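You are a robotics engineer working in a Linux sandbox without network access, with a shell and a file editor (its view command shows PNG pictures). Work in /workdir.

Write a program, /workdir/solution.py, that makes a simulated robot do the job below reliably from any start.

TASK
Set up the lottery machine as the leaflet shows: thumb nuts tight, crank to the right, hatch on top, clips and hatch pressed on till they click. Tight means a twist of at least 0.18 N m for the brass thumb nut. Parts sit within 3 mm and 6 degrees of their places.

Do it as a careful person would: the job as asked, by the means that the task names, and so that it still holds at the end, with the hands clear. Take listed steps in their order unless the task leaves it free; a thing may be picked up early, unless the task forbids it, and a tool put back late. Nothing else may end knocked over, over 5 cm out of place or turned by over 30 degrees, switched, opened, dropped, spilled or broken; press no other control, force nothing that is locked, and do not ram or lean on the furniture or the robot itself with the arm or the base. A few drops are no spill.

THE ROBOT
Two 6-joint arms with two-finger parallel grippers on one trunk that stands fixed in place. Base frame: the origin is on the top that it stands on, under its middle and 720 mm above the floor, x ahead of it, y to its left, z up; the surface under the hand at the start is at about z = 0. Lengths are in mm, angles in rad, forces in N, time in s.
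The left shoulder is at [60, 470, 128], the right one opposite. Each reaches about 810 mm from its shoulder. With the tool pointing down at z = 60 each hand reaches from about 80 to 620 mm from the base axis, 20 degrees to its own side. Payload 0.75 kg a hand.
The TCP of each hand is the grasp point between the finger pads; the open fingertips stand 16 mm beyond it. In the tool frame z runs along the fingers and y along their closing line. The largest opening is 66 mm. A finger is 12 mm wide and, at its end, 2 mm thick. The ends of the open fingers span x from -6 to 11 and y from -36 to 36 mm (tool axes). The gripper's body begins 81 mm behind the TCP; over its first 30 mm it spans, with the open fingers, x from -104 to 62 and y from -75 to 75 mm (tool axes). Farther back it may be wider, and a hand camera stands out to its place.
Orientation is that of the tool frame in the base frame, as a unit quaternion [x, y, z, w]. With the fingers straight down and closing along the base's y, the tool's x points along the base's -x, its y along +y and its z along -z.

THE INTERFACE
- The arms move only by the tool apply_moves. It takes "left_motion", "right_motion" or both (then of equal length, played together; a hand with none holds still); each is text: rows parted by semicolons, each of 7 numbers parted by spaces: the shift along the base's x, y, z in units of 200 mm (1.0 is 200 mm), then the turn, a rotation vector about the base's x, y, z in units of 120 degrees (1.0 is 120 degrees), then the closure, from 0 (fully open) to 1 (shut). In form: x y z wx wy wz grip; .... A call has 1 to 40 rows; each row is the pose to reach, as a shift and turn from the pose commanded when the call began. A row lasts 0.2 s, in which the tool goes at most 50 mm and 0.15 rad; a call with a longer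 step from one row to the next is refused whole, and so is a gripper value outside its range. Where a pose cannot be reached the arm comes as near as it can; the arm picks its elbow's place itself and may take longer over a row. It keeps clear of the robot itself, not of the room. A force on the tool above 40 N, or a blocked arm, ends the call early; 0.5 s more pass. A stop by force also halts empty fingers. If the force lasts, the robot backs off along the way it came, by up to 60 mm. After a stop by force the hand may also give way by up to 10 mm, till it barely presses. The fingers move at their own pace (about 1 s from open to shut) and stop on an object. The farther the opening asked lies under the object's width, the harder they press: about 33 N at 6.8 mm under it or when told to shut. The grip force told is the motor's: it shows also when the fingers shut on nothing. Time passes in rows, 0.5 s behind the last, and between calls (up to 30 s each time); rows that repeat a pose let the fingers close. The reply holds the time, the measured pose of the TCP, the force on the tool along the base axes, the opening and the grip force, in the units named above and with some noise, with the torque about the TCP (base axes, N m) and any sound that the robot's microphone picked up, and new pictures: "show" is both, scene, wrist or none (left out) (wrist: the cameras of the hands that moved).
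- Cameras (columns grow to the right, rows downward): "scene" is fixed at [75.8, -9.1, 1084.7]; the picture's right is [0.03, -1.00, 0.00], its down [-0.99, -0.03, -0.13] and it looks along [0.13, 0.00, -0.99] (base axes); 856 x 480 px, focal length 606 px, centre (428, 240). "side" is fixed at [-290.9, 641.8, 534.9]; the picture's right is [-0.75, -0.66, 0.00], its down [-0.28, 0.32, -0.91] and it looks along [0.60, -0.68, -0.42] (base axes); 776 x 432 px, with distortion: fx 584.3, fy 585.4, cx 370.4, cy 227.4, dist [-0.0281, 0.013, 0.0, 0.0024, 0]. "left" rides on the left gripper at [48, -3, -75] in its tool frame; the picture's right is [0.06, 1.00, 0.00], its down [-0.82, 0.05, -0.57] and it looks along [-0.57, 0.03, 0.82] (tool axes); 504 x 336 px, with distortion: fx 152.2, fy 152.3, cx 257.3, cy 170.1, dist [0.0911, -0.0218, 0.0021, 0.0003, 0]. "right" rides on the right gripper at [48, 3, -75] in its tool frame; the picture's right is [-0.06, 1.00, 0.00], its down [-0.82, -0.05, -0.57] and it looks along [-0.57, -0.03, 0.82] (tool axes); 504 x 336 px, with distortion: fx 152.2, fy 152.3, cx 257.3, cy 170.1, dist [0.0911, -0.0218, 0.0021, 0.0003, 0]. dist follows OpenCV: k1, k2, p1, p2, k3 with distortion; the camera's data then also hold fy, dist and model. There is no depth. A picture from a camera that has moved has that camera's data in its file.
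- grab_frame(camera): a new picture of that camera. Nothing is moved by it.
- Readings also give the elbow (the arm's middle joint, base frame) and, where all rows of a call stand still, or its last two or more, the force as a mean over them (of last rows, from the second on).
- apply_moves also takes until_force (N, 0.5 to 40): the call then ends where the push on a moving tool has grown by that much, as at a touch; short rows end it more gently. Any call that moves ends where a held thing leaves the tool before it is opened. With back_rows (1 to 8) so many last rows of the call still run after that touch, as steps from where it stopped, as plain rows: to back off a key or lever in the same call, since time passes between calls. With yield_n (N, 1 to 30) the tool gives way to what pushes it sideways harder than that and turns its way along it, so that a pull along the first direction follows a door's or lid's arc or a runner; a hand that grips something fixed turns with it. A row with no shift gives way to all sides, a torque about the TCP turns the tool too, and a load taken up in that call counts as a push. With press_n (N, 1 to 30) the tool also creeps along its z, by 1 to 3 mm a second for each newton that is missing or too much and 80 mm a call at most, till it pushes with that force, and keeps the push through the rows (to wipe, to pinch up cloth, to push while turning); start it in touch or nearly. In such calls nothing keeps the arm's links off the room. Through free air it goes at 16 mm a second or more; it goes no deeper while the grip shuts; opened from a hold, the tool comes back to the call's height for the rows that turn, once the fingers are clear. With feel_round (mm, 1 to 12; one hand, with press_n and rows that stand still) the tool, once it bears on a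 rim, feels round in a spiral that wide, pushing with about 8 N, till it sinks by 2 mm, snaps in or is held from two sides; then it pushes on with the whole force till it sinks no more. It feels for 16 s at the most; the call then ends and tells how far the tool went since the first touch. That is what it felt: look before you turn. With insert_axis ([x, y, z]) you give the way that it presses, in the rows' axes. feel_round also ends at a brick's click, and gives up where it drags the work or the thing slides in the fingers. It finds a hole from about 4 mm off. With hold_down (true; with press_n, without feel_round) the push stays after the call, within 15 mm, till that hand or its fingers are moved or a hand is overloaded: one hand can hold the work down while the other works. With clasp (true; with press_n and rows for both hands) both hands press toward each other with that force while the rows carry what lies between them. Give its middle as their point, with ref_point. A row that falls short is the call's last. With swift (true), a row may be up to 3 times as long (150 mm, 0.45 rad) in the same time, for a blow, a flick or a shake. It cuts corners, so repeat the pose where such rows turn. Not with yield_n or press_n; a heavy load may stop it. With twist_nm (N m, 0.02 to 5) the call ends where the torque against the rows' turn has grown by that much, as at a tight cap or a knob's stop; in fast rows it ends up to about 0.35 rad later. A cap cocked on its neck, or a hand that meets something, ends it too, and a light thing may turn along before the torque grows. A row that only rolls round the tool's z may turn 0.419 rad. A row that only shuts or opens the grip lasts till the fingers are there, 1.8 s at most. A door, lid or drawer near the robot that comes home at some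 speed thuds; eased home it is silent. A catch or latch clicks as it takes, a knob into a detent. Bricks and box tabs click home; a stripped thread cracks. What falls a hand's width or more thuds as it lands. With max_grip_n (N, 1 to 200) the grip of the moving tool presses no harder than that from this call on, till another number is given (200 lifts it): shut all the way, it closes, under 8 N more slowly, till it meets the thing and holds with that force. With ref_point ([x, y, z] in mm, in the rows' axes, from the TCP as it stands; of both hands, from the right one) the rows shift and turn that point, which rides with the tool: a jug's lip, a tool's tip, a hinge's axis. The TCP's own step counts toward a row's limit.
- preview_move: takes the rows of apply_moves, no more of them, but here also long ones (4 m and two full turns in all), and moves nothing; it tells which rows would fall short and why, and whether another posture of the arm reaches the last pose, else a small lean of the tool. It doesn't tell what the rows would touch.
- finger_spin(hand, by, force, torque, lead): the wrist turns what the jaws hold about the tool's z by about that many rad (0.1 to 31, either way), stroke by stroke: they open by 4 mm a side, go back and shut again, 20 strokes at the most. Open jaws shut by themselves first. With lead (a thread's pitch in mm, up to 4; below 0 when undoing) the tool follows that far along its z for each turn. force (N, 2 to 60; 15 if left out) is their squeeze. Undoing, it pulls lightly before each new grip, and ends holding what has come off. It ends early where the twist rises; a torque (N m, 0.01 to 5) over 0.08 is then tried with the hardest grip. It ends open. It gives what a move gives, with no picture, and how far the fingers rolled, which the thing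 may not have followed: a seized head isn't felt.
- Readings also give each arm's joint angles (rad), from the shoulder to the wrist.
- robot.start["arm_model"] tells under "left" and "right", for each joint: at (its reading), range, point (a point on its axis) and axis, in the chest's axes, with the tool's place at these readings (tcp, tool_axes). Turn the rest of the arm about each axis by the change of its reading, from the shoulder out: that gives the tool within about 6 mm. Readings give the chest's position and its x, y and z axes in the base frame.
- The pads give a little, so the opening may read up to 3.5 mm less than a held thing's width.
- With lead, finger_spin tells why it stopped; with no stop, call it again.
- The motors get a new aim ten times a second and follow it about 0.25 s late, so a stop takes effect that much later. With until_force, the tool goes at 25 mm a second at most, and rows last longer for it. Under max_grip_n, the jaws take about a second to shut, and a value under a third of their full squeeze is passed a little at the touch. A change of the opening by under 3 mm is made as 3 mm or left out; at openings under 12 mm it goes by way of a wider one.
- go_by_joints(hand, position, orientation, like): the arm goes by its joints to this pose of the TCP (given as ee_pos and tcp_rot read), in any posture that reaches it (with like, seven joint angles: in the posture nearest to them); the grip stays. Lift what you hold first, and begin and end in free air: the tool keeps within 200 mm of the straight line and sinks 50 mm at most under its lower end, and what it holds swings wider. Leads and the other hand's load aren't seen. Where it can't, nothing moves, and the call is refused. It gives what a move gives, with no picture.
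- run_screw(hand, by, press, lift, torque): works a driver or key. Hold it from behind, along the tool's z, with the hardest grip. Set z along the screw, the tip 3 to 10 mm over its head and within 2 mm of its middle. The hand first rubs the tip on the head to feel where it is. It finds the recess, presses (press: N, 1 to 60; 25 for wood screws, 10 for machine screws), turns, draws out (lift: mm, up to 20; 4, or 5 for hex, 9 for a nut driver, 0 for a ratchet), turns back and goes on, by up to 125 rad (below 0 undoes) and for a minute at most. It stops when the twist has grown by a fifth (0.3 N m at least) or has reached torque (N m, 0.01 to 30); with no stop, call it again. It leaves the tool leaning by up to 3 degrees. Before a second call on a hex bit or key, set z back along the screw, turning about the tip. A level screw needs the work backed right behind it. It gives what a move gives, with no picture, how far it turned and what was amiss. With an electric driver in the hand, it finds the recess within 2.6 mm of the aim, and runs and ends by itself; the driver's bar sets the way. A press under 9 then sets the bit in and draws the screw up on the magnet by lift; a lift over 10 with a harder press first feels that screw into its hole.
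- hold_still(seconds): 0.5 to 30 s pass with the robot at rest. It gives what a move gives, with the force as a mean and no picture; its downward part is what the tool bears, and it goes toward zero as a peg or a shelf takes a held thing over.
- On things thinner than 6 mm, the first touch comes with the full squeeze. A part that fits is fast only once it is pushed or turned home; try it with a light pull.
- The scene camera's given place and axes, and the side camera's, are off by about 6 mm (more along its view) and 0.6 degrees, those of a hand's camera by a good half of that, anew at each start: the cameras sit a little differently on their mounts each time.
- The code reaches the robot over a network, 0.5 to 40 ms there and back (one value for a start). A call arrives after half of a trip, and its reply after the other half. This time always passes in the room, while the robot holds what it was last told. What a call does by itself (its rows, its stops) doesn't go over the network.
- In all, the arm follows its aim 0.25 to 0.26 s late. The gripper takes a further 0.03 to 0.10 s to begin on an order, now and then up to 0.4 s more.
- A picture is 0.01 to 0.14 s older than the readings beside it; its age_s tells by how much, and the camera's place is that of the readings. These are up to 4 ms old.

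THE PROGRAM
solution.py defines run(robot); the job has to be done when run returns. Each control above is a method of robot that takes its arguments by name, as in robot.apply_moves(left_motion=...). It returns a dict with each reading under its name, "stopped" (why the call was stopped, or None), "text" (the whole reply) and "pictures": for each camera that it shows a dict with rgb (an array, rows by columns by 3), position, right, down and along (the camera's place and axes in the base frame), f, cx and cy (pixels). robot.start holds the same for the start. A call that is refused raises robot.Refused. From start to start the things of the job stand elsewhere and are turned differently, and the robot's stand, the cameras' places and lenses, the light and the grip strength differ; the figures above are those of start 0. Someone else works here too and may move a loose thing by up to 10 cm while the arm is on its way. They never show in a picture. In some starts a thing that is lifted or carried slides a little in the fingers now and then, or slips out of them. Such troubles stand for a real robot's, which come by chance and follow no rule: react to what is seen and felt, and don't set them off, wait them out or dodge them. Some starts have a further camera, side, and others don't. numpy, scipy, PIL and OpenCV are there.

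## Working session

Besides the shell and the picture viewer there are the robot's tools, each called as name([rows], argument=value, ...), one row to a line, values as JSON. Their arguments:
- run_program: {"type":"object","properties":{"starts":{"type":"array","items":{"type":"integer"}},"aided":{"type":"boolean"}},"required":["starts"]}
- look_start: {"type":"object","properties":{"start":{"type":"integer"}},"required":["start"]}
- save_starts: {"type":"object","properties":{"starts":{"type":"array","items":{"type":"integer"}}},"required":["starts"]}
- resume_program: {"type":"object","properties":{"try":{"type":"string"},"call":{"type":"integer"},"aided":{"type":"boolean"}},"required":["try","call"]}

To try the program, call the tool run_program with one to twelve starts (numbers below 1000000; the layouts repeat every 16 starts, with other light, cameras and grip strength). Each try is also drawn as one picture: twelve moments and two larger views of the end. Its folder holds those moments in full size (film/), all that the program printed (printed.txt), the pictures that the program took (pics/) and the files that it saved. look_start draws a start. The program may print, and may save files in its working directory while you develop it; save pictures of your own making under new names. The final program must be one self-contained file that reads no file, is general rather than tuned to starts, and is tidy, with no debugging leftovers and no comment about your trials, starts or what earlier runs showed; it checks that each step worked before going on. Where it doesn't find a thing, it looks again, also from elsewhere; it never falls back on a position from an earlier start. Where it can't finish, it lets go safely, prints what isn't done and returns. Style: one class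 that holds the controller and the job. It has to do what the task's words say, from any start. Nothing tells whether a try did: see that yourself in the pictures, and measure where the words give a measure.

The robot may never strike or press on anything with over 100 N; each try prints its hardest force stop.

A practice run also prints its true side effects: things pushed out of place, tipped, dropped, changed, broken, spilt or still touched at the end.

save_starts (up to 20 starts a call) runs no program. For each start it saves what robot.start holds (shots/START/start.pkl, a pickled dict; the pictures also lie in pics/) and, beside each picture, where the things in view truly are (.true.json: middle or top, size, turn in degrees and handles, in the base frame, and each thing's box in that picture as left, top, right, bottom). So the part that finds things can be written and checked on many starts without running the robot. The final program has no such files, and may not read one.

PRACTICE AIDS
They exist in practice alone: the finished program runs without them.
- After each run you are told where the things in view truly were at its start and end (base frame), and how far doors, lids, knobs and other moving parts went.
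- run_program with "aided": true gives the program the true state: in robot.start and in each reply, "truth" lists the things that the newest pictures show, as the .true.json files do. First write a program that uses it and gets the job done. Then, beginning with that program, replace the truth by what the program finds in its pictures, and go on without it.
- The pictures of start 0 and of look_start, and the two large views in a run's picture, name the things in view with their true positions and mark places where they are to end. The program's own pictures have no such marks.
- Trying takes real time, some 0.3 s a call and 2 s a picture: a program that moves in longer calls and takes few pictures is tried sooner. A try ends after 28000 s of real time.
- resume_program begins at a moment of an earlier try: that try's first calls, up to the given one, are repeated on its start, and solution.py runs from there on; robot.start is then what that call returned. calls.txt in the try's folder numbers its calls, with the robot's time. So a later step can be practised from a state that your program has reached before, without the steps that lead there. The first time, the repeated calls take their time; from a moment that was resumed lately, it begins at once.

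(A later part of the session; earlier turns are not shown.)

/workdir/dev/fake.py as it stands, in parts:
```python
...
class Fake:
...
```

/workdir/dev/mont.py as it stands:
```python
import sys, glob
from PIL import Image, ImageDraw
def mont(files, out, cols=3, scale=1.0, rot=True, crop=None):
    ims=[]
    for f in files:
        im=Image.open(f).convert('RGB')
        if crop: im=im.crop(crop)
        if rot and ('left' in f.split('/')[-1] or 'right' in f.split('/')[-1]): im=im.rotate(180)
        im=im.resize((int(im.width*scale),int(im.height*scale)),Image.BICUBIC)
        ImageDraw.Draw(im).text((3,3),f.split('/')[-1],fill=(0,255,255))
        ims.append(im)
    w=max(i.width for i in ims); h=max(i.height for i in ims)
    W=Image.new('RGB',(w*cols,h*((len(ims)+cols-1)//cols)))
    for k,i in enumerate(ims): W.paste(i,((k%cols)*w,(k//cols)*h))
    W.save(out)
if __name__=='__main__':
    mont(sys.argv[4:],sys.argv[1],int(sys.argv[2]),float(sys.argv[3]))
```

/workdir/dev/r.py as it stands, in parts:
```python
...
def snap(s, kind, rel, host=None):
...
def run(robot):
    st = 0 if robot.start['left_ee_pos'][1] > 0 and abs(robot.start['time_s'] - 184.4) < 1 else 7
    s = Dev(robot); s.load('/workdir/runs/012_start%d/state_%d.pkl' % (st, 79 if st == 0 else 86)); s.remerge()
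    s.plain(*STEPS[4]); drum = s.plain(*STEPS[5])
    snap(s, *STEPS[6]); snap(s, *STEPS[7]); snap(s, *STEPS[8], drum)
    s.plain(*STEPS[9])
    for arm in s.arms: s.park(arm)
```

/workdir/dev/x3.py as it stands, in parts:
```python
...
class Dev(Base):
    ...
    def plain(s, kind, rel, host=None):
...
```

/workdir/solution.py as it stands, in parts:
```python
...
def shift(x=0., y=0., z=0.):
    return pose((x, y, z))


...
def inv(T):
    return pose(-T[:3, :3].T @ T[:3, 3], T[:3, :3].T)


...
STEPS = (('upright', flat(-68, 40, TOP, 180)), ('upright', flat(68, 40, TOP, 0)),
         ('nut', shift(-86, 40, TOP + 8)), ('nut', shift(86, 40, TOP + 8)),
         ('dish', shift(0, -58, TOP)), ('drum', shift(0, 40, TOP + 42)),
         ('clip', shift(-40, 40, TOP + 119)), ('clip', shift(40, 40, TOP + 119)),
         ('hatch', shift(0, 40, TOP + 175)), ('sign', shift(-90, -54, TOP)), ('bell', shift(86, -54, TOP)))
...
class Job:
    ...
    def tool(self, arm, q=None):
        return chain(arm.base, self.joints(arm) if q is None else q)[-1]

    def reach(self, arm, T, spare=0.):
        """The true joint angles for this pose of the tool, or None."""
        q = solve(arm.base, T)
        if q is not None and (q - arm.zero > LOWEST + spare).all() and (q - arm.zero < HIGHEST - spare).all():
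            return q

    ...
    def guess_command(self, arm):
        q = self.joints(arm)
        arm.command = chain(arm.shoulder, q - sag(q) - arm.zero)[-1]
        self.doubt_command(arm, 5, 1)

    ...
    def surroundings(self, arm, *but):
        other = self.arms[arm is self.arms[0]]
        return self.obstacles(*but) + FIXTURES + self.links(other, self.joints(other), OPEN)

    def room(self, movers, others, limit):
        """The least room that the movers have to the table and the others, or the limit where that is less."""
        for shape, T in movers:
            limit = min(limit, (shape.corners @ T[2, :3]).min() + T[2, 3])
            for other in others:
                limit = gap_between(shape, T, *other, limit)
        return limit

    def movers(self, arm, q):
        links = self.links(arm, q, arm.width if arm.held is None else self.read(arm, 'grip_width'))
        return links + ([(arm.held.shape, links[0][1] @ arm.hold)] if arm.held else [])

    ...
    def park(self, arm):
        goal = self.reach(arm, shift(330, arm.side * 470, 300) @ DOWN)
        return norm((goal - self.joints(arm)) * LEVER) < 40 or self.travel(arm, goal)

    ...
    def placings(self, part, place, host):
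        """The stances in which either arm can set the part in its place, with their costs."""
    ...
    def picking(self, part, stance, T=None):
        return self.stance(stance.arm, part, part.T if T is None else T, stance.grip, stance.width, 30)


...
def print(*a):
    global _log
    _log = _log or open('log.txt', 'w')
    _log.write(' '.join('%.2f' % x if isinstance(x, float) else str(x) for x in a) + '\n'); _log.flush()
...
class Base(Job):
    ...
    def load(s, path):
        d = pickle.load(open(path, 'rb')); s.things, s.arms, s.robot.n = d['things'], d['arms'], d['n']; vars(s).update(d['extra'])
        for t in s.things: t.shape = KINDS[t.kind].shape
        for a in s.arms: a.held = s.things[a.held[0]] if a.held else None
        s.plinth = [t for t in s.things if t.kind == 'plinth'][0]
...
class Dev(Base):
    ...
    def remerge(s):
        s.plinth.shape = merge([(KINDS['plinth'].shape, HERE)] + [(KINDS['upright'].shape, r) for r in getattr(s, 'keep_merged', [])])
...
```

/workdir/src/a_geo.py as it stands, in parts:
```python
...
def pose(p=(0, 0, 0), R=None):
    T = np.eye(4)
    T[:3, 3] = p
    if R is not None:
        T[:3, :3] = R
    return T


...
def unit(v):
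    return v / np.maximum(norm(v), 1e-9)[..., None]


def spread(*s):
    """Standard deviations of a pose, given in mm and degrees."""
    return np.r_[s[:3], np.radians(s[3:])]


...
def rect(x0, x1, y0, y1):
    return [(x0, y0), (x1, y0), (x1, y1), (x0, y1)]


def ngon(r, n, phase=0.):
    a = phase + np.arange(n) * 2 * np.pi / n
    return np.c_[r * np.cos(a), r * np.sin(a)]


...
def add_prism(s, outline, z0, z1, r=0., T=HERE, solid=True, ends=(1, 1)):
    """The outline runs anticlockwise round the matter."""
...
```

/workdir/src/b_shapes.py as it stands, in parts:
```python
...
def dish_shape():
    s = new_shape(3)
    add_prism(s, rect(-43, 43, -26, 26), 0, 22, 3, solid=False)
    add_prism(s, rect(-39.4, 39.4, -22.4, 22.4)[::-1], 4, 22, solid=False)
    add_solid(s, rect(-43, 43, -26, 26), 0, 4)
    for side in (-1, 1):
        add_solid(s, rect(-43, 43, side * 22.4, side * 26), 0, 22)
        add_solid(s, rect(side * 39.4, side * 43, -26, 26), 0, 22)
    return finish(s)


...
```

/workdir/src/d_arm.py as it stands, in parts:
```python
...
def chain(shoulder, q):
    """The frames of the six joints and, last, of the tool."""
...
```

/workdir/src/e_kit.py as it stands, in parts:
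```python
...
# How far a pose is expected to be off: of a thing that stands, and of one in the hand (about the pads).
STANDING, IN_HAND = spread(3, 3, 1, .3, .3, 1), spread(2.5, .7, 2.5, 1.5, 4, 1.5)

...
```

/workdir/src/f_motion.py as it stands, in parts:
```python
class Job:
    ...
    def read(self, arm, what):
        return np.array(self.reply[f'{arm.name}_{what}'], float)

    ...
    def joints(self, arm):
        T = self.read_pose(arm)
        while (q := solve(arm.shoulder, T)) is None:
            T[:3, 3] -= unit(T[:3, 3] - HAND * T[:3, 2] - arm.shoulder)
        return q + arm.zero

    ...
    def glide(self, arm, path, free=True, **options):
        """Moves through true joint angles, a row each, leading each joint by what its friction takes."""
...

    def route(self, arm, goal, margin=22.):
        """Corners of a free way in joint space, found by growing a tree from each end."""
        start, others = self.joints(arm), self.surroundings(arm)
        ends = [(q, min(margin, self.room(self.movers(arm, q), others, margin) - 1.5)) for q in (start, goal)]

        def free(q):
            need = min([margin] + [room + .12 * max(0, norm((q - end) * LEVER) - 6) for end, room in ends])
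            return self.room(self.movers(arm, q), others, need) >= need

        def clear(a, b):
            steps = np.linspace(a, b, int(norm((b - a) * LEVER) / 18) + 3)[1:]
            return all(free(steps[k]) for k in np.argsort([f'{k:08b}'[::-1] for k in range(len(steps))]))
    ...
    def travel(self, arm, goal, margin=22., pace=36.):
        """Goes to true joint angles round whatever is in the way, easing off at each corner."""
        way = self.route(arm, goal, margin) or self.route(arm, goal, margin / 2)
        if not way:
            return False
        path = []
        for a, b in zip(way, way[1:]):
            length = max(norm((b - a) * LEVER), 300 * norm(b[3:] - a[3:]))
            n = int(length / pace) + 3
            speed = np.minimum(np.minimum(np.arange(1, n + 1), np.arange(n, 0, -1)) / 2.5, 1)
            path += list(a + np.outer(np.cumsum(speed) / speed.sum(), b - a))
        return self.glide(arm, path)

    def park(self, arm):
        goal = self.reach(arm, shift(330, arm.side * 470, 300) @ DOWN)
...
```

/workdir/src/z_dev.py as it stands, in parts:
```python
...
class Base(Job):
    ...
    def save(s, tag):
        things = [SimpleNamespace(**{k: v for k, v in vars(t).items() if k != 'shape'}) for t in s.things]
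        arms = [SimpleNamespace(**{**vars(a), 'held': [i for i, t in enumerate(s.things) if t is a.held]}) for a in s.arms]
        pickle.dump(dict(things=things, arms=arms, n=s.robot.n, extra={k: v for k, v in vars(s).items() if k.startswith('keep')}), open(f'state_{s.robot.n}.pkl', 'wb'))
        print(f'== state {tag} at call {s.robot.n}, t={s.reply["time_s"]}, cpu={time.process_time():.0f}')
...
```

View /workdir/tmp/m.png

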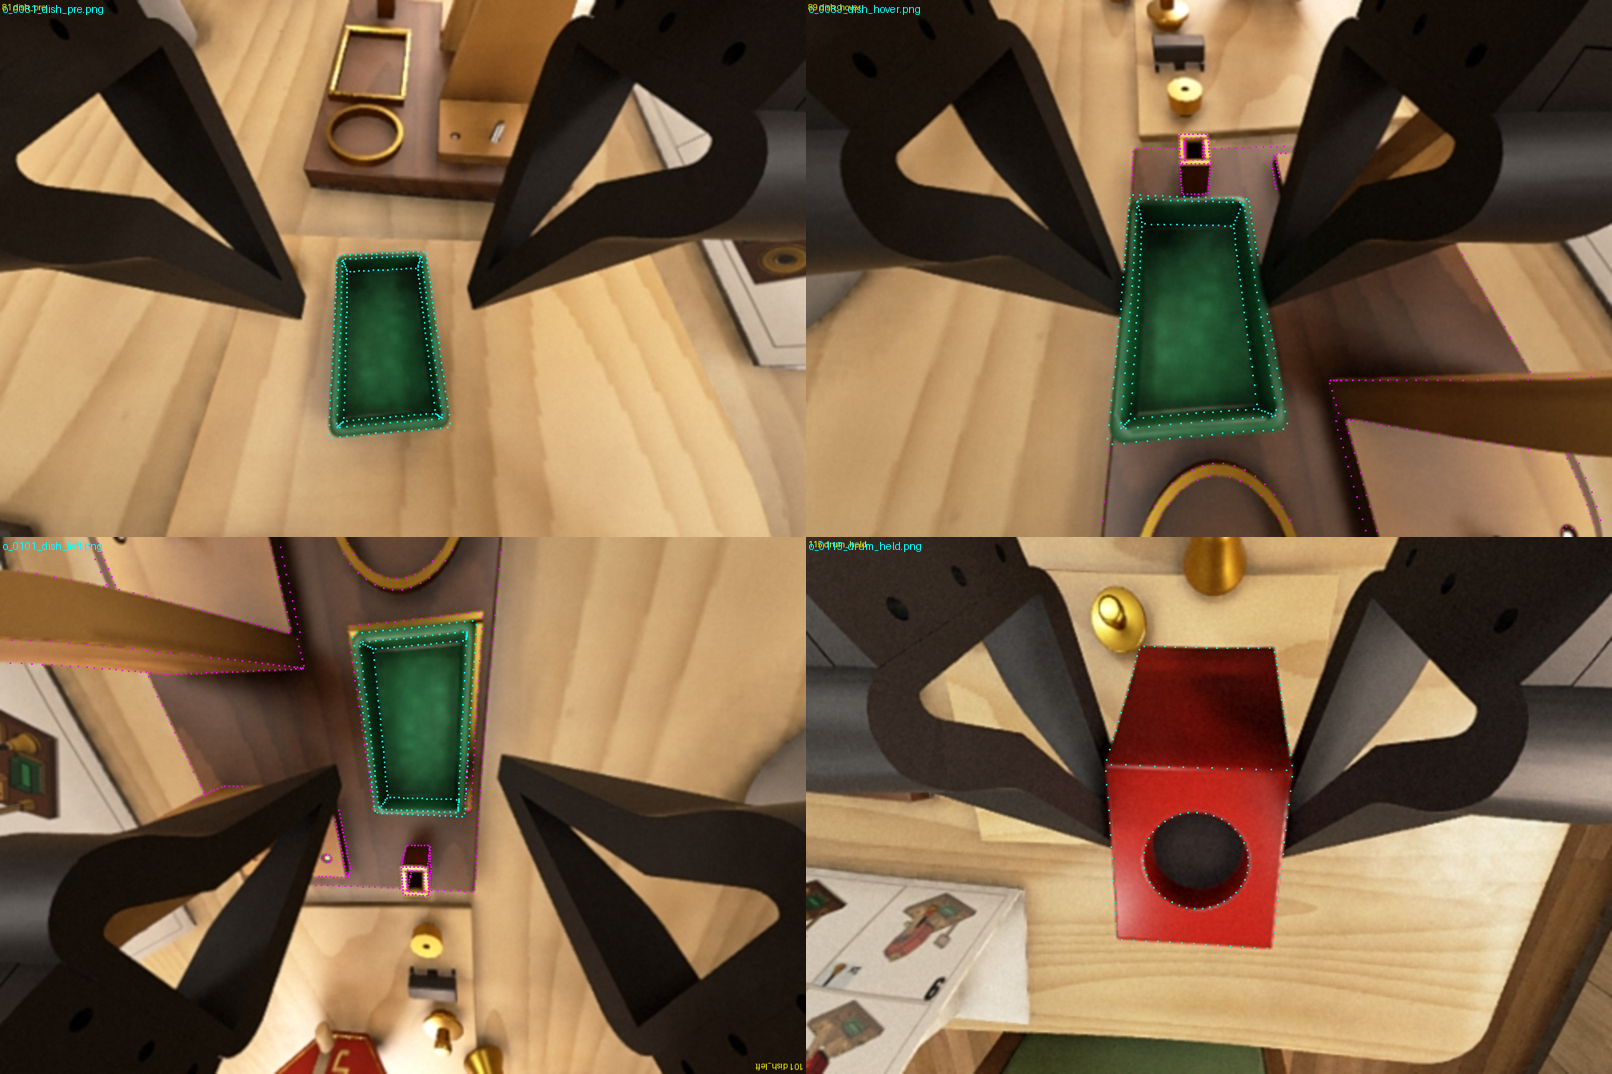

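```bash
cd /workdir/tmp; cat > ../dev/p2.py <<'EOF'
import sys; sys.path[:0]=['/workdir','/workdir/dev']
from fake import Fake
from solution import *
from builtins import print
r=Fake(0); s=Dev(r); s.load('/workdir/runs/019_start0/state_101.pkl'); s.remerge()
for arm in s.arms: s.guess_command(arm); s.park(arm)
kind,rel=STEPS[5]; place=s.plinth.T@rel
part=[t for t in s.things if t.kind=='drum'][0]
for p in s.placings(part,place,s.plinth):
    k=s.picking(part,p); print(p.arm.name,p.lean,p.cost,p.tool[2,0],k and k.cost)
    if k and p.arm.name=='left' and abs(p.lean-50)<2: P,Kk=p,k
arm=s.arms[0]; arm.held=part; arm.hold=inv(P.grip); r.r['left_grip_width']=52.; s.reply=r.r
for T in (shift(z=30)@Kk.tool, shift(z=30)@P.tool):
    q=s.reach(arm,T); print(q)
    for m in s.movers(arm,q): print([round(s.room([m],[o],50),1) for o in s.surroundings(arm)])
print([t.kind for t in s.things])
EOF
python3 ../dev/p2.py
```

```text
right 9.524976230730772 2.5687945450192635 -0.16547041161404138 None
right 19.52476434423562 3.0681812721178114 -0.33421073185711936 None
right 0.4834899951562477 3.085411894327774 0.008297643353860781 None
right 9.524976230730772 3.2323278166730742 0.16547041161404116 None
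right 0.4834899951562477 3.4875797362445367 -0.008297643353861028 None
right 19.52476434423562 3.68393366387007 0.33421073185711914 None
right 29.524693195438516 4.195074341252822 0.492796228131509 None
right 39.52465583134409 5.253618357612752 0.6364083603810465 None
right 59.524613751432256 5.308514392937145 0.8618457482559378 None
right 49.52463162558493 5.3253020103648465 0.760683546638575 None
left 59.524613751432256 5.404191876106289 0.8618457482559378 1.7376851771432298
left 49.52463162558493 5.866696619217693 0.760683546638575 0.3187342794116856
right 69.52459923790416 6.199493609035311 0.9368212029275357 None
left 69.52459923790416 6.235310027673629 0.9368212029275357 None
left 39.52465583134409 6.690943903794024 0.6364083603810465 0.2727275688888112
right 29.524693195438545 12.20447346991785 -0.49279622813150914 None
right 39.52465583134412 32.70548487366793 -0.6364083603810468 None
left 39.52465583134412 36.82567352986995 -0.6364083603810468 0.2535636336984085
right 49.52463162558496 56.3222194802508 -0.7606835466385752 None
left 49.52463162558496 56.88944222056437 -0.7606835466385752 0.33136472070333334
left 59.524613751432256 57.50675775574652 -0.8618457482559381 0.44736042040000973
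right 59.524613751432256 58.02252587829042 -0.8618457482559381 None
right 69.52459923790417 58.3962923813144 -0.9368212029275357 None
left 69.52459923790417 58.47699686659873 -0.9368212029275357 1.9820542191144004
[-0.78 -0.22  2.24  1.01  0.69 -1.46]
[50, 50, 50, 50, 50, 50, 50, 50, 50, 50, 50, 50, 50, 50, 50, 50, 50]
[50, 50, 50, 50, 50, 50, 50, 50, 50, 50, 50, 50, 50, 50, 50, 50, 50]
[np.float64(38.0), np.float64(38.0), np.float64(38.0), np.float64(38.0), np.float64(38.0), np.float64(38.0), np.float64(38.0), np.float64(38.0), np.float64(38.0), np.float64(30.0), np.float64(38.0), np.float64(38.0), np.float64(38.0), np.float64(38.0), np.float64(38.0), np.float64(38.0), np.float64(38.0)]
[-1.35  0.86  0.63  0.84  1.42 -1.33]
[np.float64(45.7), 50, 50, 50, 50, 50, 50, 50, 50, 50, 50, 50, 50, 50, 50, 50, 50]
[50, 50, 50, 50, 50, 50, 50, 50, 50, 50, 50, 50, 50, 50, 50, 50, 50]
[np.float64(6.0), 50, 50, 50, 50, 50, 50, 50, 50, 50, 50, 50, 50, 50, 50, 50, 50]
['plinth', 'drum', 'dish', 'sign', 'bell', 'nut', 'clip', 'nut', 'clip', 'hatch', 'large_board', 'leaflet', 'small_board']
```

```bash
cd /workdir; python3 - <<'EOF'
p='src/f_motion.py'; t=open(p).read()
t=t.replace('''    def route(self, arm, goal, margin=22.):
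        """Corners of a free way in joint space, found by growing a tree from each end."""
        start, others = self.joints(arm), self.surroundings(arm)
''','''    def way_out(self, arm, q, others, margin):
        """The shortest straight way from a tight spot into free air, in steps of 10 mm; only q where there is none."""
        T, room = self.tool(arm, q), self.room(self.movers(arm, q), others, margin)
        directions = [(0, 0, 1), -T[:3, 2]] + [unit(np.array([*d, up])) for up in (1, .2) for d in ngon(1, 16)]
        ways = [(np.array(d), [q], room) for d in directions]
        while room < margin and ways and len(ways[0][1]) < 15:
            d, way, before = ways.pop(0)
            step = self.reach(arm, pose(10 * len(way) * d) @ T, .02)
            now = -np.inf if step is None else self.room(self.movers(arm, step), others, margin)
            if now >= margin:
                return way + [step]
            if now > min(before, 12) - 1:
                ways.append((d, way + [step], max(before, now)))
        return [q]

    def route(self, arm, start, goal, others, margin):
        """Corners of a free way in joint space, found by growing a tree from each end."""
''')
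t=t.replace('''        way = self.route(arm, goal, margin) or self.route(arm, goal, margin / 2)
        if not way:
            return False
        path = []
''','''        others = self.surroundings(arm)
        for margin in (margin, margin / 2):
            path, approach = (self.way_out(arm, q, others, margin * .7) for q in (self.joints(arm), goal))
            way = self.route(arm, path[-1], approach[-1], others, margin)
            if way:
                break
        else:
            return False
''')
t=t.replace('''        return self.glide(arm, path)

    def park''','''        return self.glide(arm, path[1:] + approach[-2::-1])

    def park''')
open(p,'w').write(t)
p='src/b_shapes.py'; t=open(p).read()
t=t.replace('''    add_prism(s, rect(-39.4, 39.4, -22.4, 22.4)[::-1], 4, 22, solid=False)
''','''    add_prism(s, rect(-39.4, 39.4, -22.4, 22.4)[::-1], 21.9, 22, solid=False, ends=(0, 1))
''')
open(p,'w').write(t)
p='src/e_kit.py'; t=open(p).read()
t=t.replace("spread(2.5, .7, 2.5, 1.5, 4, 1.5)","spread(2.5, .7, 2.5, .7, 3, .7)")
open(p,'w').write(t)
p='src/z_dev.py'; t=open(p).read()
t=t.replace("n=s.robot.n, extra=","n=s.robot.n, reply={k: v for k, v in s.reply.items() if k not in ('pictures', 'arm_model')}, extra=")
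open(p,'w').write(t)
p='dev/r.py'; t=open(p).read()
i=t.index("    st = 0 if")
t=t[:i]+'''    s = Dev(robot); s.load('/workdir/runs/019_start0/state_101.pkl'); s.remerge()
    drum = s.plain(*STEPS[5])
    snap(s, *STEPS[6]); snap(s, *STEPS[7]); snap(s, *STEPS[8], drum)
    s.plain(*STEPS[9])
    for arm in s.arms: s.park(arm)
'''
open(p,'w').write(t)
EOF
./mk dev/x3.py dev/r.py; cat >> dev/p2.py <<'EOF'
q=s.reach(arm,shift(z=30)@Kk.tool); T=chain(arm.shoulder,q-arm.zero)[-1]; r.r['left_ee_pos']=T[:3,3]; r.r['left_tcp_rot']=Rotation.from_matrix(T[:3,:3]).as_quat(); s.guess_command(arm)
t0=time.time(); n=r.rows; g=s.reach(arm,shift(z=30)@P.tool); w=s.way_out(arm,g,s.surroundings(arm),15.4); print(len(w),(s.tool(arm,w[-1])-s.tool(arm,g))[:3,3]); print(s.travel(arm,g),r.rows-n,time.time()-t0)
EOF
cd tmp; python3 ../dev/p2.py | tail -2
```

```text
1 [0. 0. 0.]
True 47 4.634159564971924
```

```bash
cd /workdir; python3 - <<'EOF'
p='src/f_motion.py'; t=open(p).read()
t=t.replace("[unit(np.array([*d, up])) for up in (1, .2) for d in ngon(1, 16)]","[unit(self.plinth.T[:3, :3] @ (*d, up)) for up in (2, 1, .2) for d in ngon(1, 8)]")
open(p,'w').write(t)
EOF
./mk dev/x3.py dev/r.py; cd tmp; python3 ../dev/p2.py | tail -2
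```

```text
10 [-63.03   3.07  64.17]
True 44 0.2415297031402588
```

resume_program(try="019_start0", call=101, aided=true)

```text
start 0: the program ran to its end; ended at 525 s after 167 calls; force stops 1, the hardest at 40 N; side effects: none; picture: runs/020_start0/film.png
truly, at the start (base frame, mm): lottery plinth middle [291.0, -60.0, 23.0], turned -93.0 degrees; drum upright middle [380.0, 138.0, 71.0], turned 90.0 degrees; drum upright middle [380.0, -278.0, 71.0], turned -90.0 degrees; red lottery drum middle [362.0, 299.0, 78.0], turned -90.0 degrees; green ball dish middle [253.0, -286.0, 19.0], turned -85.0 degrees; prize sign middle [385.0, -400.0, 78.0], turned -90.0 degrees; brass hand bell middle [186.0, 322.0, 51.0], turned 81.0 degrees; brass thumb nut middle [245.0, 120.0, 17.0], turned -90.0 degrees; black axle clip middle [245.0, 180.0, 18.0], turned -90.0 degrees; brass thumb nut middle [185.0, -253.0, 17.0], turned -35.0 degrees; black axle clip middle [200.0, -385.0, 18.0], turned -90.0 degrees; gold drum hatch middle [240.0, 250.0, 22.0], turned -90.0 degrees; large lottery parts board middle [320.0, 255.0, 4.0], turned -90.0 degrees; lottery machine leaflet middle [571.0, -92.0, 133.0], turned -94.0 degrees; small lottery parts board middle [295.0, -325.0, 15.0], turned -90.0 degrees
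truly, at the end (base frame, mm): lottery plinth middle [291.0, -60.0, 23.0], turned -93.0 degrees; drum upright middle [335.0, 6.0, 85.0], turned 86.0 degrees; drum upright middle [327.0, -130.0, 85.0], turned -93.0 degrees; red lottery drum middle [330.0, -82.0, 134.0], turned -93.0 degrees; green ball dish middle [233.0, -57.0, 33.0], turned -94.0 degrees; prize sign middle [242.0, 33.0, 92.0], turned -93.0 degrees; brass hand bell middle [186.0, 322.0, 51.0], turned 81.0 degrees; brass thumb nut middle [245.0, 120.0, 17.0], turned -90.0 degrees; black axle clip middle [334.0, -18.0, 150.0], turned 86.0 degrees; brass thumb nut middle [185.0, -253.0, 17.0], turned -35.0 degrees; black axle clip middle [200.0, -385.0, 18.0], turned -90.0 degrees; gold drum hatch middle [349.0, -63.0, 214.0], turned 72.0 degrees; small lottery parts board middle [295.0, -325.0, 15.0], turned -90.0 degrees; large lottery parts board middle [320.0, 255.0, 4.0], turned -90.0 degrees
```

```bash
cd /workdir/runs/020_start0; cut -c1-170 log.txt
```

```text
drum left lean 49.52 cam 0.76
   see drum score 0.74 n 184 change [-1.14 -4.33 -0.76  0.15  0.02  0.4 ]
  110 at grip [-0.2 -0.2 -0.4] [ 0.   0.1 -0.1] F [-1.4  0.7 -2.7] w 66.0 0.1
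  111 shut [ 0.2  0.5 -0. ] [ 0.  -0.1  0.2] F [-1.3  3.7  0. ] w 51.6 32.3
  112 lifted [-1.1 -0.2 -3.5] [ 0.2  0.4 -0.3] F [ 0.4 -1.4 -4.8] w 51.6 33.2
   see held score 0.80 n 139 change [ 0.22 -0.81  0.13 -0.    0.19 -0.41]
   see held score 0.73 n 139 change [ 0.02  0.02  0.03 -0.05  0.14 -0.07]
   see machine score 0.72 n 149 change [ 0.11  0.05  0.29 -0.1   0.01 -0.02]
    key [ 1.64  1.61 29.45] tilt [-0.36  0.14  0.03]
  119 hover key [-0.64 -0.63 20.85] tilt [-0.04  0.14  0.15]   F [-0.2 -4.1 -2.4] w 51.6 33.1
   see held score 0.74 n 139 change [ 0.02  0.01  0.01 -0.05  0.03 -0.05]
   see machine score 0.71 n 141 change [-0.29 -0.31  0.13 -0.09  0.03  0.19]
    key [-0.2  -0.35 21.01] tilt [-0.02  0.05 -0.04]
  120 hover key [-0.2  -0.35 21.01] tilt [-0.02  0.05 -0.04]   F [-0.2 -0.4 -3.9] w 51.6 33.2
== state hover drum at call 120, t=272.0, cpu=8
  121 down 14 key [-0.76  0.09 13.25] tilt [0.12 0.01 0.23]   F [ 1.5 -6.2 -2.8] w 51.6 32.9
  122 down 8 key [-0.41 -0.02  5.96] tilt [ 0.03  0.17 -0.15]   F [ 0.5 -4.  -4.3] w 51.6 33.2
  123 down 3 key [-0.61  0.1   1.26] tilt [0.16 0.02 0.11]   F [ 0.5 -3.5 -3.9] w 51.6 32.4
  124 down -3 key [-0.14  0.17 -0.08] tilt [ 0.34 -0.34  0.29]   F [-0.1  3.3 -4.1] w 51.6 33.1
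   see held score 0.76 n 139 change [ 0.01  0.03 -0.03 -0.08 -0.04 -0.01]
   see machine score 0.77 n 128 change [ 0.69  0.02  0.14 -0.09  0.03 -0.18]
    key [-1.19  0.07 -0.04] tilt [ 0.29 -0.31  0.47]
   see machine score 0.72 n 378 change [-0.47  0.12  0.11 -0.13 -0.02  0.11]
   see drum score 0.55 n 205 change [ 0.71 -7.35 -0.12 -7.44  0.03 -0.27]
  RESULT drum [-0.04 -6.92 -0.2  -7.19 -0.31  0.18]
== state left drum at call 128, t=282.5, cpu=10
clip left lean 20.02 cam -0.34
   see clip score 0.69 n 122 change [ 0.68 -2.9  -0.51 -0.01  0.06 -0.05]
  135 at grip [-0.4 -0.3  0.7] [ 0.2 -0.2 -0.1] F [-0.2 -0.8 -1.2] w 58.6 0.1
  136 shut [-0.3 -0.3  0.8] [ 0.  -0.2 -0.1] F [-0.1  1.  -0.1] w 43.8 32.8
  137 lifted [0.1 1.3 0.2] [0.2 0.1 0.2] F [-1.9  3.8 -2.2] w 43.8 32.8
   see held score 0.68 n 111 change [-0.41  0.07  0.14  0.01  4.12 -0.15]
   see held score 0.55 n 110 change [ 0.41 -0.03 -0.17 -0.05 -3.14 -0.  ]
   see machine score 0.61 n 296 change [-0.19  0.45  0.25  0.07 -0.25  0.1 ]
    key [-0.19 -0.05 17.74] tilt [ -3.96   0.64 179.75]
  145 hover key [1.13 0.1  8.68] tilt [ -0.45   0.01 179.93]   F [ 3.7 -5.8  0.7] w 43.8 32.7
   see held score 0.54 n 110 change [ 0.08 -0.01 -0.06 -0.06 -0.13  0.09]
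   see machine score 0.64 n 274 change [ 0.25 -0.09  0.04  0.06 -0.19 -0.06]
    key [0.77 0.41 8.99] tilt [ -0.62  -0.26 179.94]
  148 hover key [-0.54  0.09  9.04] tilt [  -0.02   -0.15 -180.  ]   F [-6.5  9.5 -4.2] w 43.8 32.6
== state hover clip at call 148, t=324.2, cpu=12
  149 down 4 key [1.08 1.1  4.44] tilt [   0.23    0.32 -179.83]   F [ 0.5 -1.2 -0.6] w 43.8 32.6
  150 down 0 key [1.72 0.41 2.4 ] tilt [   0.61    0.2  -179.88]   F [-0.6  0.3  0.2] w 43.8 33.0
  151 press 4 key [1.91 0.52 2.19] tilt [   0.61    0.2  -179.88]   F [ 4.  -6.8  7.3] w 43.8 32.8
  152 press 8 key [1.71 0.4  2.1 ] tilt [   0.61    0.2  -179.88]   F [-2.3  1.1  5.2] w 43.8 33.6
  153 press 12 key [1.68 0.35 2.02] tilt [   0.48    0.33 -179.87]   F [ 1.3 -3.  12.5] w 43.8 33.2
  154 press 16 key [1.58 0.25 1.92] tilt [ -0.48  -0.36 179.97]   F [ 1.5 -3.8 15.5] w 43.8 33.2
  155 press 20 key [1.19 0.12 1.72] tilt [ -0.48  -0.36 179.96]   F [  7.6 -12.5  21. ] w 43.8 33.0
  156 press 24 key [-1.32 -0.09 -0.56] tilt [  0.69  -0.24 179.8 ]   F [-1.1 -0.3 17.8] w 43.9 32.9
  157 press 28 key [-1.7  -0.3  -1.43] tilt [  0.94  -0.24 179.79]   F [  7.  -11.2  29.7] w 43.8 33.2
   see held score 0.52 n 108 change [ -0.68  -0.02  -1.05   0.14 -10.49  -0.27]
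   see machine score 0.67 n 257 change [ 0.1  -0.12  0.11  0.02 -0.11  0.05]
    key [ 1.06 -0.25  0.95] tilt [  15.82   -0.3  -179.01]
   see machine score 0.67 n 259 change [-0.42  0.2   0.21  0.05 -0.06 -0.04]
   see clip score 0.55 n 123 change [ 2.7  -0.78 -3.17 -0.33 -1.55 -1.06]
  RESULT clip [ -1.05   0.5   -2.65 -13.35  -0.36 178.77]
== state left clip at call 162, t=341.0, cpu=13
clip right lean 9.94 cam 0.17
   see clip score 0.51 n 97 change [-0.05 -1.32 -0.59  0.    0.04  0.27]
   call 167 ["right hand out of reach, approached as far as the arm can: row 4 (row 4: the arm would meet the robot's body; short by 7.0 mm and 0.0 rad)"]
   call 168 ["right hand out of reach, approached as far as the arm can: row 1 (row 1: the arm would meet the robot's body; short by 12.0 mm and 0.017 rad)"]
   call 169 ["right hand out of reach, approached as far as the arm can: row 1 (row 1: the arm would meet the robot's body; short by 13.0 mm and 0.017 rad)"]
   call 170 ["right hand out of reach, approached as far as the arm can: row 1 (row 1: the arm would meet the robot's body; short by 13.0 mm and 0.017 rad)"]
   call 171 ["right hand out of reach, approached as far as the arm can: row 1 (row 1: the arm would meet the robot's body; short by 12.0 mm and 0.017 rad)"]
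   call 172 ["right hand out of reach, approached as far as the arm can: row 1 (row 1: the arm would meet the robot's body; short by 12.0 mm and 0.017 rad)"]
  172 at grip [-0.8  2.4 18.3] [-0.1  0.4 -0.3] F [-0.7  0.9  2.9] w 58.8 0.0
  173 shut [-0.9  1.  17.8] [-0.3  0.4 -0.3] F [-1.1  0.1  1.4] w 0.0 24.5
  174 lifted [-1.9 -2.7 -1.8] [-0.4  0.2 -0.3] F [-2.8 -0.4 -1.1] w 0.0 25.2
   see held score 0.41 n 73 change [-3.52 -0.47  9.91  0.19 -4.06 -0.11]
   see held score 0.45 n 72 change [ 3.76  0.16 -1.97  0.02 -6.12 -0.29]
   see machine score 0.62 n 148 change [ 1.97  0.15  0.71 -0.11  0.09 -0.29]
    key [-1.82  1.36 22.21] tilt [   9.46    0.64 -179.38]
  182 hover key [ 0.65 -0.09  9.16] tilt [ -0.13  -0.09 179.96]   F [1.7 1.7 0. ] w 0.0 24.8
   see held score 0.49 n 55 change [10.18  0.49 -5.08 -0.31  5.57  0.3 ]
   see machine score 0.76 n 88 change [ 0.26  0.06  0.07 -0.02 -0.01 -0.08]
    key [-10.97   0.85  18.47] tilt [  8.79  -0.37 179.49]
  186 hover key [ 0.05 -0.14  9.28] tilt [  0.08   0.06 179.95]   F [ 0.7  0.4 -0.3] w 0.0 25.0
== state hover clip at call 186, t=382.8, cpu=16
  187 down 4 key [0.04 0.26 4.07] tilt [  -0.07   -0.07 -179.99]   F [-1.5 -1.  -0.8] w 0.0 25.0
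  188 down 0 key [ 0.57  0.15 -0.88] tilt [ -0.43   0.06 179.97]   F [-3.  -2.9 -2.6] w 0.0 24.7
  189 press 4 key [ 1.46 -0.27 -1.41] tilt [   0.55   -0.17 -179.94]   F [1.1 2.3 3.1] w 0.0 24.6
  190 press 8 key [ 4.08 -1.44 -6.18] tilt [   2.13   -0.84 -179.86]   F [0.3 1.6 2.5] w 0.0 24.6
  191 press 12 key [  6.87  -1.65 -11.87] tilt [   3.56   -1.15 -179.78]   F [0.6 1.3 2.5] w 0.0 25.6
  192 press 16 key [ 10.04  -3.24 -17.64] tilt [   5.15   -2.07 -179.56]   F [0.3 0.9 3.4] w 0.0 24.8
  193 press 20 key [ 13.01  -4.93 -23.59] tilt [   6.72   -3.02 -179.48]   F [-1.2 -0.9  1.7] w 0.0 24.6
  194 press 24 key [ 15.56  -6.74 -28.27] tilt [   8.02   -3.69 -179.27]   F [-2.7 -3.   2.7] w 0.0 24.6
  195 press 28 key [ 15.79  -8.77 -29.61] tilt [   8.27   -3.89 -179.06]   F [-1.3 -0.5  7.4] w 0.0 24.6
   see held score 0.49 n 70 change [ 13.97   0.41 -14.93  -0.02   7.88  -0.86]
   see machine score 0.77 n 158 change [-0.42 -0.5  -0.22 -0.12 -0.12  0.41]
    key [-10.88  -2.72   9.81] tilt [ -10.42   -0.71 -178.92]
   see machine score 0.73 n 204 change [ 0.26 -0.2  -0.03  0.01 -0.06  0.1 ]
   see clip score 0.32 n 36 change [ 4.36  0.44 -9.   -0.49  6.63  6.76]
  RESULT clip [ -16.25   -3.3     1.38   -0.04    0.72 -172.45]
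== state left clip at call 200, t=399.9, cpu=17
hatch left lean 30.05 cam 0.50
   see hatch score 0.55 n 91 change [ 0.83 -3.97 -0.61  0.01  0.03  0.  ]
  206 at grip [ 0.3 -0.6  0.1] [-0.3 -0.2 -0. ] F [ 1.1 -1.8  0.3] w 31.8 0.0
  207 shut [ 0.3 -0.6  0.1] [-0.4 -0.1 -0.1] F [ 1.  -2.   1.1] w 15.3 33.0
  208 lifted [ 0.3 -0.1 -0.9] [-0.2  0.1 -0.1] F [ 3.7 -2.9 -0.8] w 15.3 33.1
   see held score 0.71 n 41 change [-0.27 -0.54  0.83  0.13  1.15  0.06]
   see held score 0.57 n 41 change [-0.47 -0.03  0.15 -0.03  0.83 -0.02]
   see machine score 0.65 n 187 change [-2.12  1.26 -0.13 -0.07 -0.11 -0.12]
    key [ 1.95 -0.2  16.45] tilt [   0.45    1.31 -179.67]
  216 hover key [ 0.12 -0.05 10.21] tilt [   0.02   -0.11 -179.89]   F [ 0.6 -2.2  0.6] w 15.3 33.0
   see held score 0.62 n 41 change [-0.35  0.    0.55  0.01  0.46  0.01]
   see machine score 0.67 n 192 change [-0.17 -0.5  -0.16 -0.08 -0.09 -0.05]
    key [0.26 0.53 9.6 ] tilt [   0.56    0.42 -179.84]
  221 hover key [-2.35 -1.28  9.72] tilt [  0.67   0.49 179.96]   F [-5.1 11.2 -7.2] w 15.3 33.0
== state hover hatch at call 221, t=440.7, cpu=19
  222 down 5 key [-0.27  0.88  8.58] tilt [ -0.48  -0.48 179.89]   F [-0.2 -1.8  1.2] w 15.3 33.0
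  223 down 0 key [0.03 2.57 6.97] tilt [   1.19    1.16 -179.96]   F [-0.2  2.8  1.2] w 15.2 33.3
  224 press 4 key [-0.3   2.17  6.79] tilt [   0.81    1.13 -179.91]   F [-1.6  5.   0.4] w 15.1 33.3
  225 press 8 key [-0.14  2.04  6.66] tilt [ -0.92  -1.07 179.95]   F [ 5.4 -9.1 13.9] w 15.1 33.5
  226 press 12 key [-0.56  1.31  6.12] tilt [ -0.8   -0.74 179.93]   F [ 4.  -8.3 17.2] w 15.1 33.4
  227 press 16 key [-0.71  1.14  5.95] tilt [ -0.64  -0.81 179.96]   F [ 2.4 -3.7 16.7] w 15.1 32.7
  228 press 20 key [-0.38  0.3   5.67] tilt [ -0.59  -0.44 179.71]   F [ 4.2 -9.9 24.3] w 15.2 32.9
  229 press 24 key [-2.7  -3.01  2.75] tilt [  0.91   0.33 179.64]   F [ 1.2 -2.  24.4] w 15.1 33.2
   call 230 stopped: stopped in row 3 (left hand): the force on the tool passed its limit at 40 N (the readings are from after the stop); the commanded pose is now the me
   call 230 ['stops so far: 1, the hardest at 40 N', 'stopped in row 3 (left hand): the force on the tool passed its limit at 40 N (the readings are from after the stop);
  230 press 28 key [-3.2  -4.23  3.43] tilt [  1.     0.7  179.78]   F [-6.7 12.5 -5. ] w 15.1 33.0
   call 231 ['stops so far: 1, the hardest at 40 N']
   call 232 ['stops so far: 1, the hardest at 40 N']
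   see held score 0.50 n 45 change [ 2.82  0.03 -1.57 -0.04  6.16 -0.01]
   see machine score 0.66 n 200 change [ 0.59 -0.27 -0.23 -0.13 -0.08 -0.03]
    key [2.27 1.8  6.27] tilt [ -7.28  -6.63 179.47]
   call 233 ['stops so far: 1, the hardest at 40 N']
   call 234 ['stops so far: 1, the hardest at 40 N']
   call 235 ['stops so far: 1, the hardest at 40 N']
   see machine score 0.72 n 223 change [-0.31  0.43 -0.21  0.05 -0.13 -0.02]
   see hatch score 0.40 n 77 change [ 1.41 -9.49 -0.04  1.23  0.26  0.  ]
  RESULT hatch [  0.88  11.28   6.82  -7.68  -4.69 179.46]
== state left hatch at call 235, t=457.5, cpu=20
sign right lean 19.87 cam -0.34
   call 236 ['stops so far: 1, the hardest at 40 N']
   call 237 ['stops so far: 1, the hardest at 40 N']
   call 238 ['stops so far: 1, the hardest at 40 N']
   call 239 ['stops so far: 1, the hardest at 40 N']
   see sign score 0.51 n 86 change [ 2.37 -0.56 -0.45  0.15  0.04  0.05]
   call 240 ['stops so far: 1, the hardest at 40 N']
   call 241 ['stops so far: 1, the hardest at 40 N']
   call 242 ['stops so far: 1, the hardest at 40 N']
   call 243 ['stops so far: 1, the hardest at 40 N']
   call 244 ['stops so far: 1, the hardest at 40 N']
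  244 at grip [-0.2 -0.4  0.1] [-0.   0.1 -0.1] F [-0.7  0.5 -0.7] w 21.5 0.1
   call 245 ['stops so far: 1, the hardest at 40 N']
  245 shut [ 0.3 -0.4 -0.2] [-0.  -0.1 -0.1] F [ 2.8 -0.4  0.8] w 6.8 32.5
   call 246 ['stops so far: 1, the hardest at 40 N']
  246 lifted [-1.8 -0.6 -0.5] [-0.   0.3 -0.4] F [-4.5 -0.1 -3.5] w 6.8 33.0
   call 247 ['stops so far: 1, the hardest at 40 N']
   see held score 0.58 n 87 change [-0.69  0.05  2.38  0.23 -0.36  0.28]
   call 248 ['stops so far: 1, the hardest at 40 N']
   call 249 ['stops so far: 1, the hardest at 40 N']
   call 250 ['stops so far: 1, the hardest at 40 N']
   see held score 0.55 n 88 change [-0.18 -0.11  0.31 -0.05  0.09 -0.16]
   see machine score 0.68 n 259 change [ 0.56  0.59  0.17 -0.04  0.18 -0.07]
    key [ 1.8   4.16 38.42] tilt [ 0.62 -0.3   0.25]
   call 251 ['stops so far: 1, the hardest at 40 N']
   call 252 ['stops so far: 1, the hardest at 40 N']
   call 253 ['stops so far: 1, the hardest at 40 N']
   call 254 ['stops so far: 1, the hardest at 40 N']
  254 hover key [-1.26 -0.88 26.28] tilt [-0.14  0.17 -0.04]   F [-0.8 -0.8 -0.9] w 6.8 33.1
   call 255 ['stops so far: 1, the hardest at 40 N']
   see held score 0.55 n 84 change [-0.33 -0.34  2.99 -0.21  1.76  0.33]
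   see machine score 0.66 n 298 change [-0.39 -0.07  0.04 -0.12  0.2   0.12]
    key [ 1.58 -1.06 23.59] tilt [-0.37 -1.61 -0.39]
   call 256 ['stops so far: 1, the hardest at 40 N']
   call 257 ['stops so far: 1, the hardest at 40 N']
   call 258 ['stops so far: 1, the hardest at 40 N']
   call 259 ['stops so far: 1, the hardest at 40 N']
  259 hover key [ 0.13 -0.44 25.54] tilt [-0.13 -0.24  0.06]   F [ 0.8  2.4 -0.5] w 6.8 33.4
== state hover sign at call 259, t=506.8, cpu=22
   call 260 ['stops so far: 1, the hardest at 40 N']
  260 down 20 key [-0.68 -0.06 20.19] tilt [-0.01 -0.06 -0.05]   F [ 3.9 10.1  5.5] w 6.8 32.7
   call 261 ['stops so far: 1, the hardest at 40 N']
  261 down 8 key [-0.05 -0.37  9.48] tilt [0.01 0.1  0.33]   F [-1.  -1.2  0.4] w 6.8 33.4
   call 262 ['stops so far: 1, the hardest at 40 N']
  262 down 3 key [ 0.34 -0.15  1.26] tilt [-0.15 -0.14 -0.06]   F [-1.  -2.7 -2.6] w 6.8 32.5
   call 263 ['stops so far: 1, the hardest at 40 N']
  263 down -3 key [-0.29 -0.7  -1.44] tilt [-0.13  0.02  0.14]   F [-1.1  0.2  0.4] w 6.8 33.5
   call 264 ['stops so far: 1, the hardest at 40 N']
   see held score 0.48 n 91 change [ 0.07 -0.09 -0.7  -0.3   0.5   0.13]
   see machine score 0.69 n 288 change [-0.1   0.02 -0.17 -0.04  0.27 -0.06]
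    key [ 1.3  -1.43 -0.67] tilt [-0.54 -0.55  0.19]
   call 265 ['stops so far: 1, the hardest at 40 N']
   call 266 ['stops so far: 1, the hardest at 40 N']
   call 267 ['stops so far: 1, the hardest at 40 N']
   see machine score 0.67 n 253 change [ 0.15  0.1   0.28  0.08  0.01 -0.12]
   see sign score 0.56 n 95 change [-0.83 -0.39  1.19 -0.33  0.67  0.61]
  RESULT sign [ 0.46 -1.81  0.52 -0.87  0.13  0.8 ]
== state left sign at call 267, t=518.2, cpu=23
   call 268 ['stops so far: 1, the hardest at 40 N']
```

```bash
cd /workdir/runs/020_start0; ls o_*; python3 ../../dev/mont.py ../../tmp/m.png 3 0.6 o_*drum_down.png o_*drum_left.png o_01[34]?_clip_held.png $(ls o_014?_clip_hover.png | tail -1) o_015?_clip_down.png o_0162_clip_left.png $(ls o_*hatch_hover.png | tail -1) o_*hatch_down.png o_*hatch_left.png
```

```text
o_0105_drum_pre.png
o_0113_drum_held.png
o_0115_drum_hover.png
o_0120_drum_hover.png
o_0125_drum_down.png
o_0128_drum_left.png
o_0131_clip_pre.png
o_0138_clip_held.png
o_0141_clip_hover.png
o_0146_clip_hover.png
o_0159_clip_down.png
o_0162_clip_left.png
o_0165_clip_pre.png
o_0175_clip_held.png
o_0178_clip_hover.png
o_0183_clip_hover.png
o_0197_clip_down.png
o_0200_clip_left.png
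o_0203_hatch_pre.png
o_0209_hatch_held.png
o_0212_hatch_hover.png
o_0217_hatch_hover.png
o_0232_hatch_down.png
o_0235_hatch_left.png
o_0239_sign_pre.png
o_0247_sign_held.png
o_0250_sign_hover.png
o_0255_sign_hover.png
o_0264_sign_down.png
o_0267_sign_left.png
```

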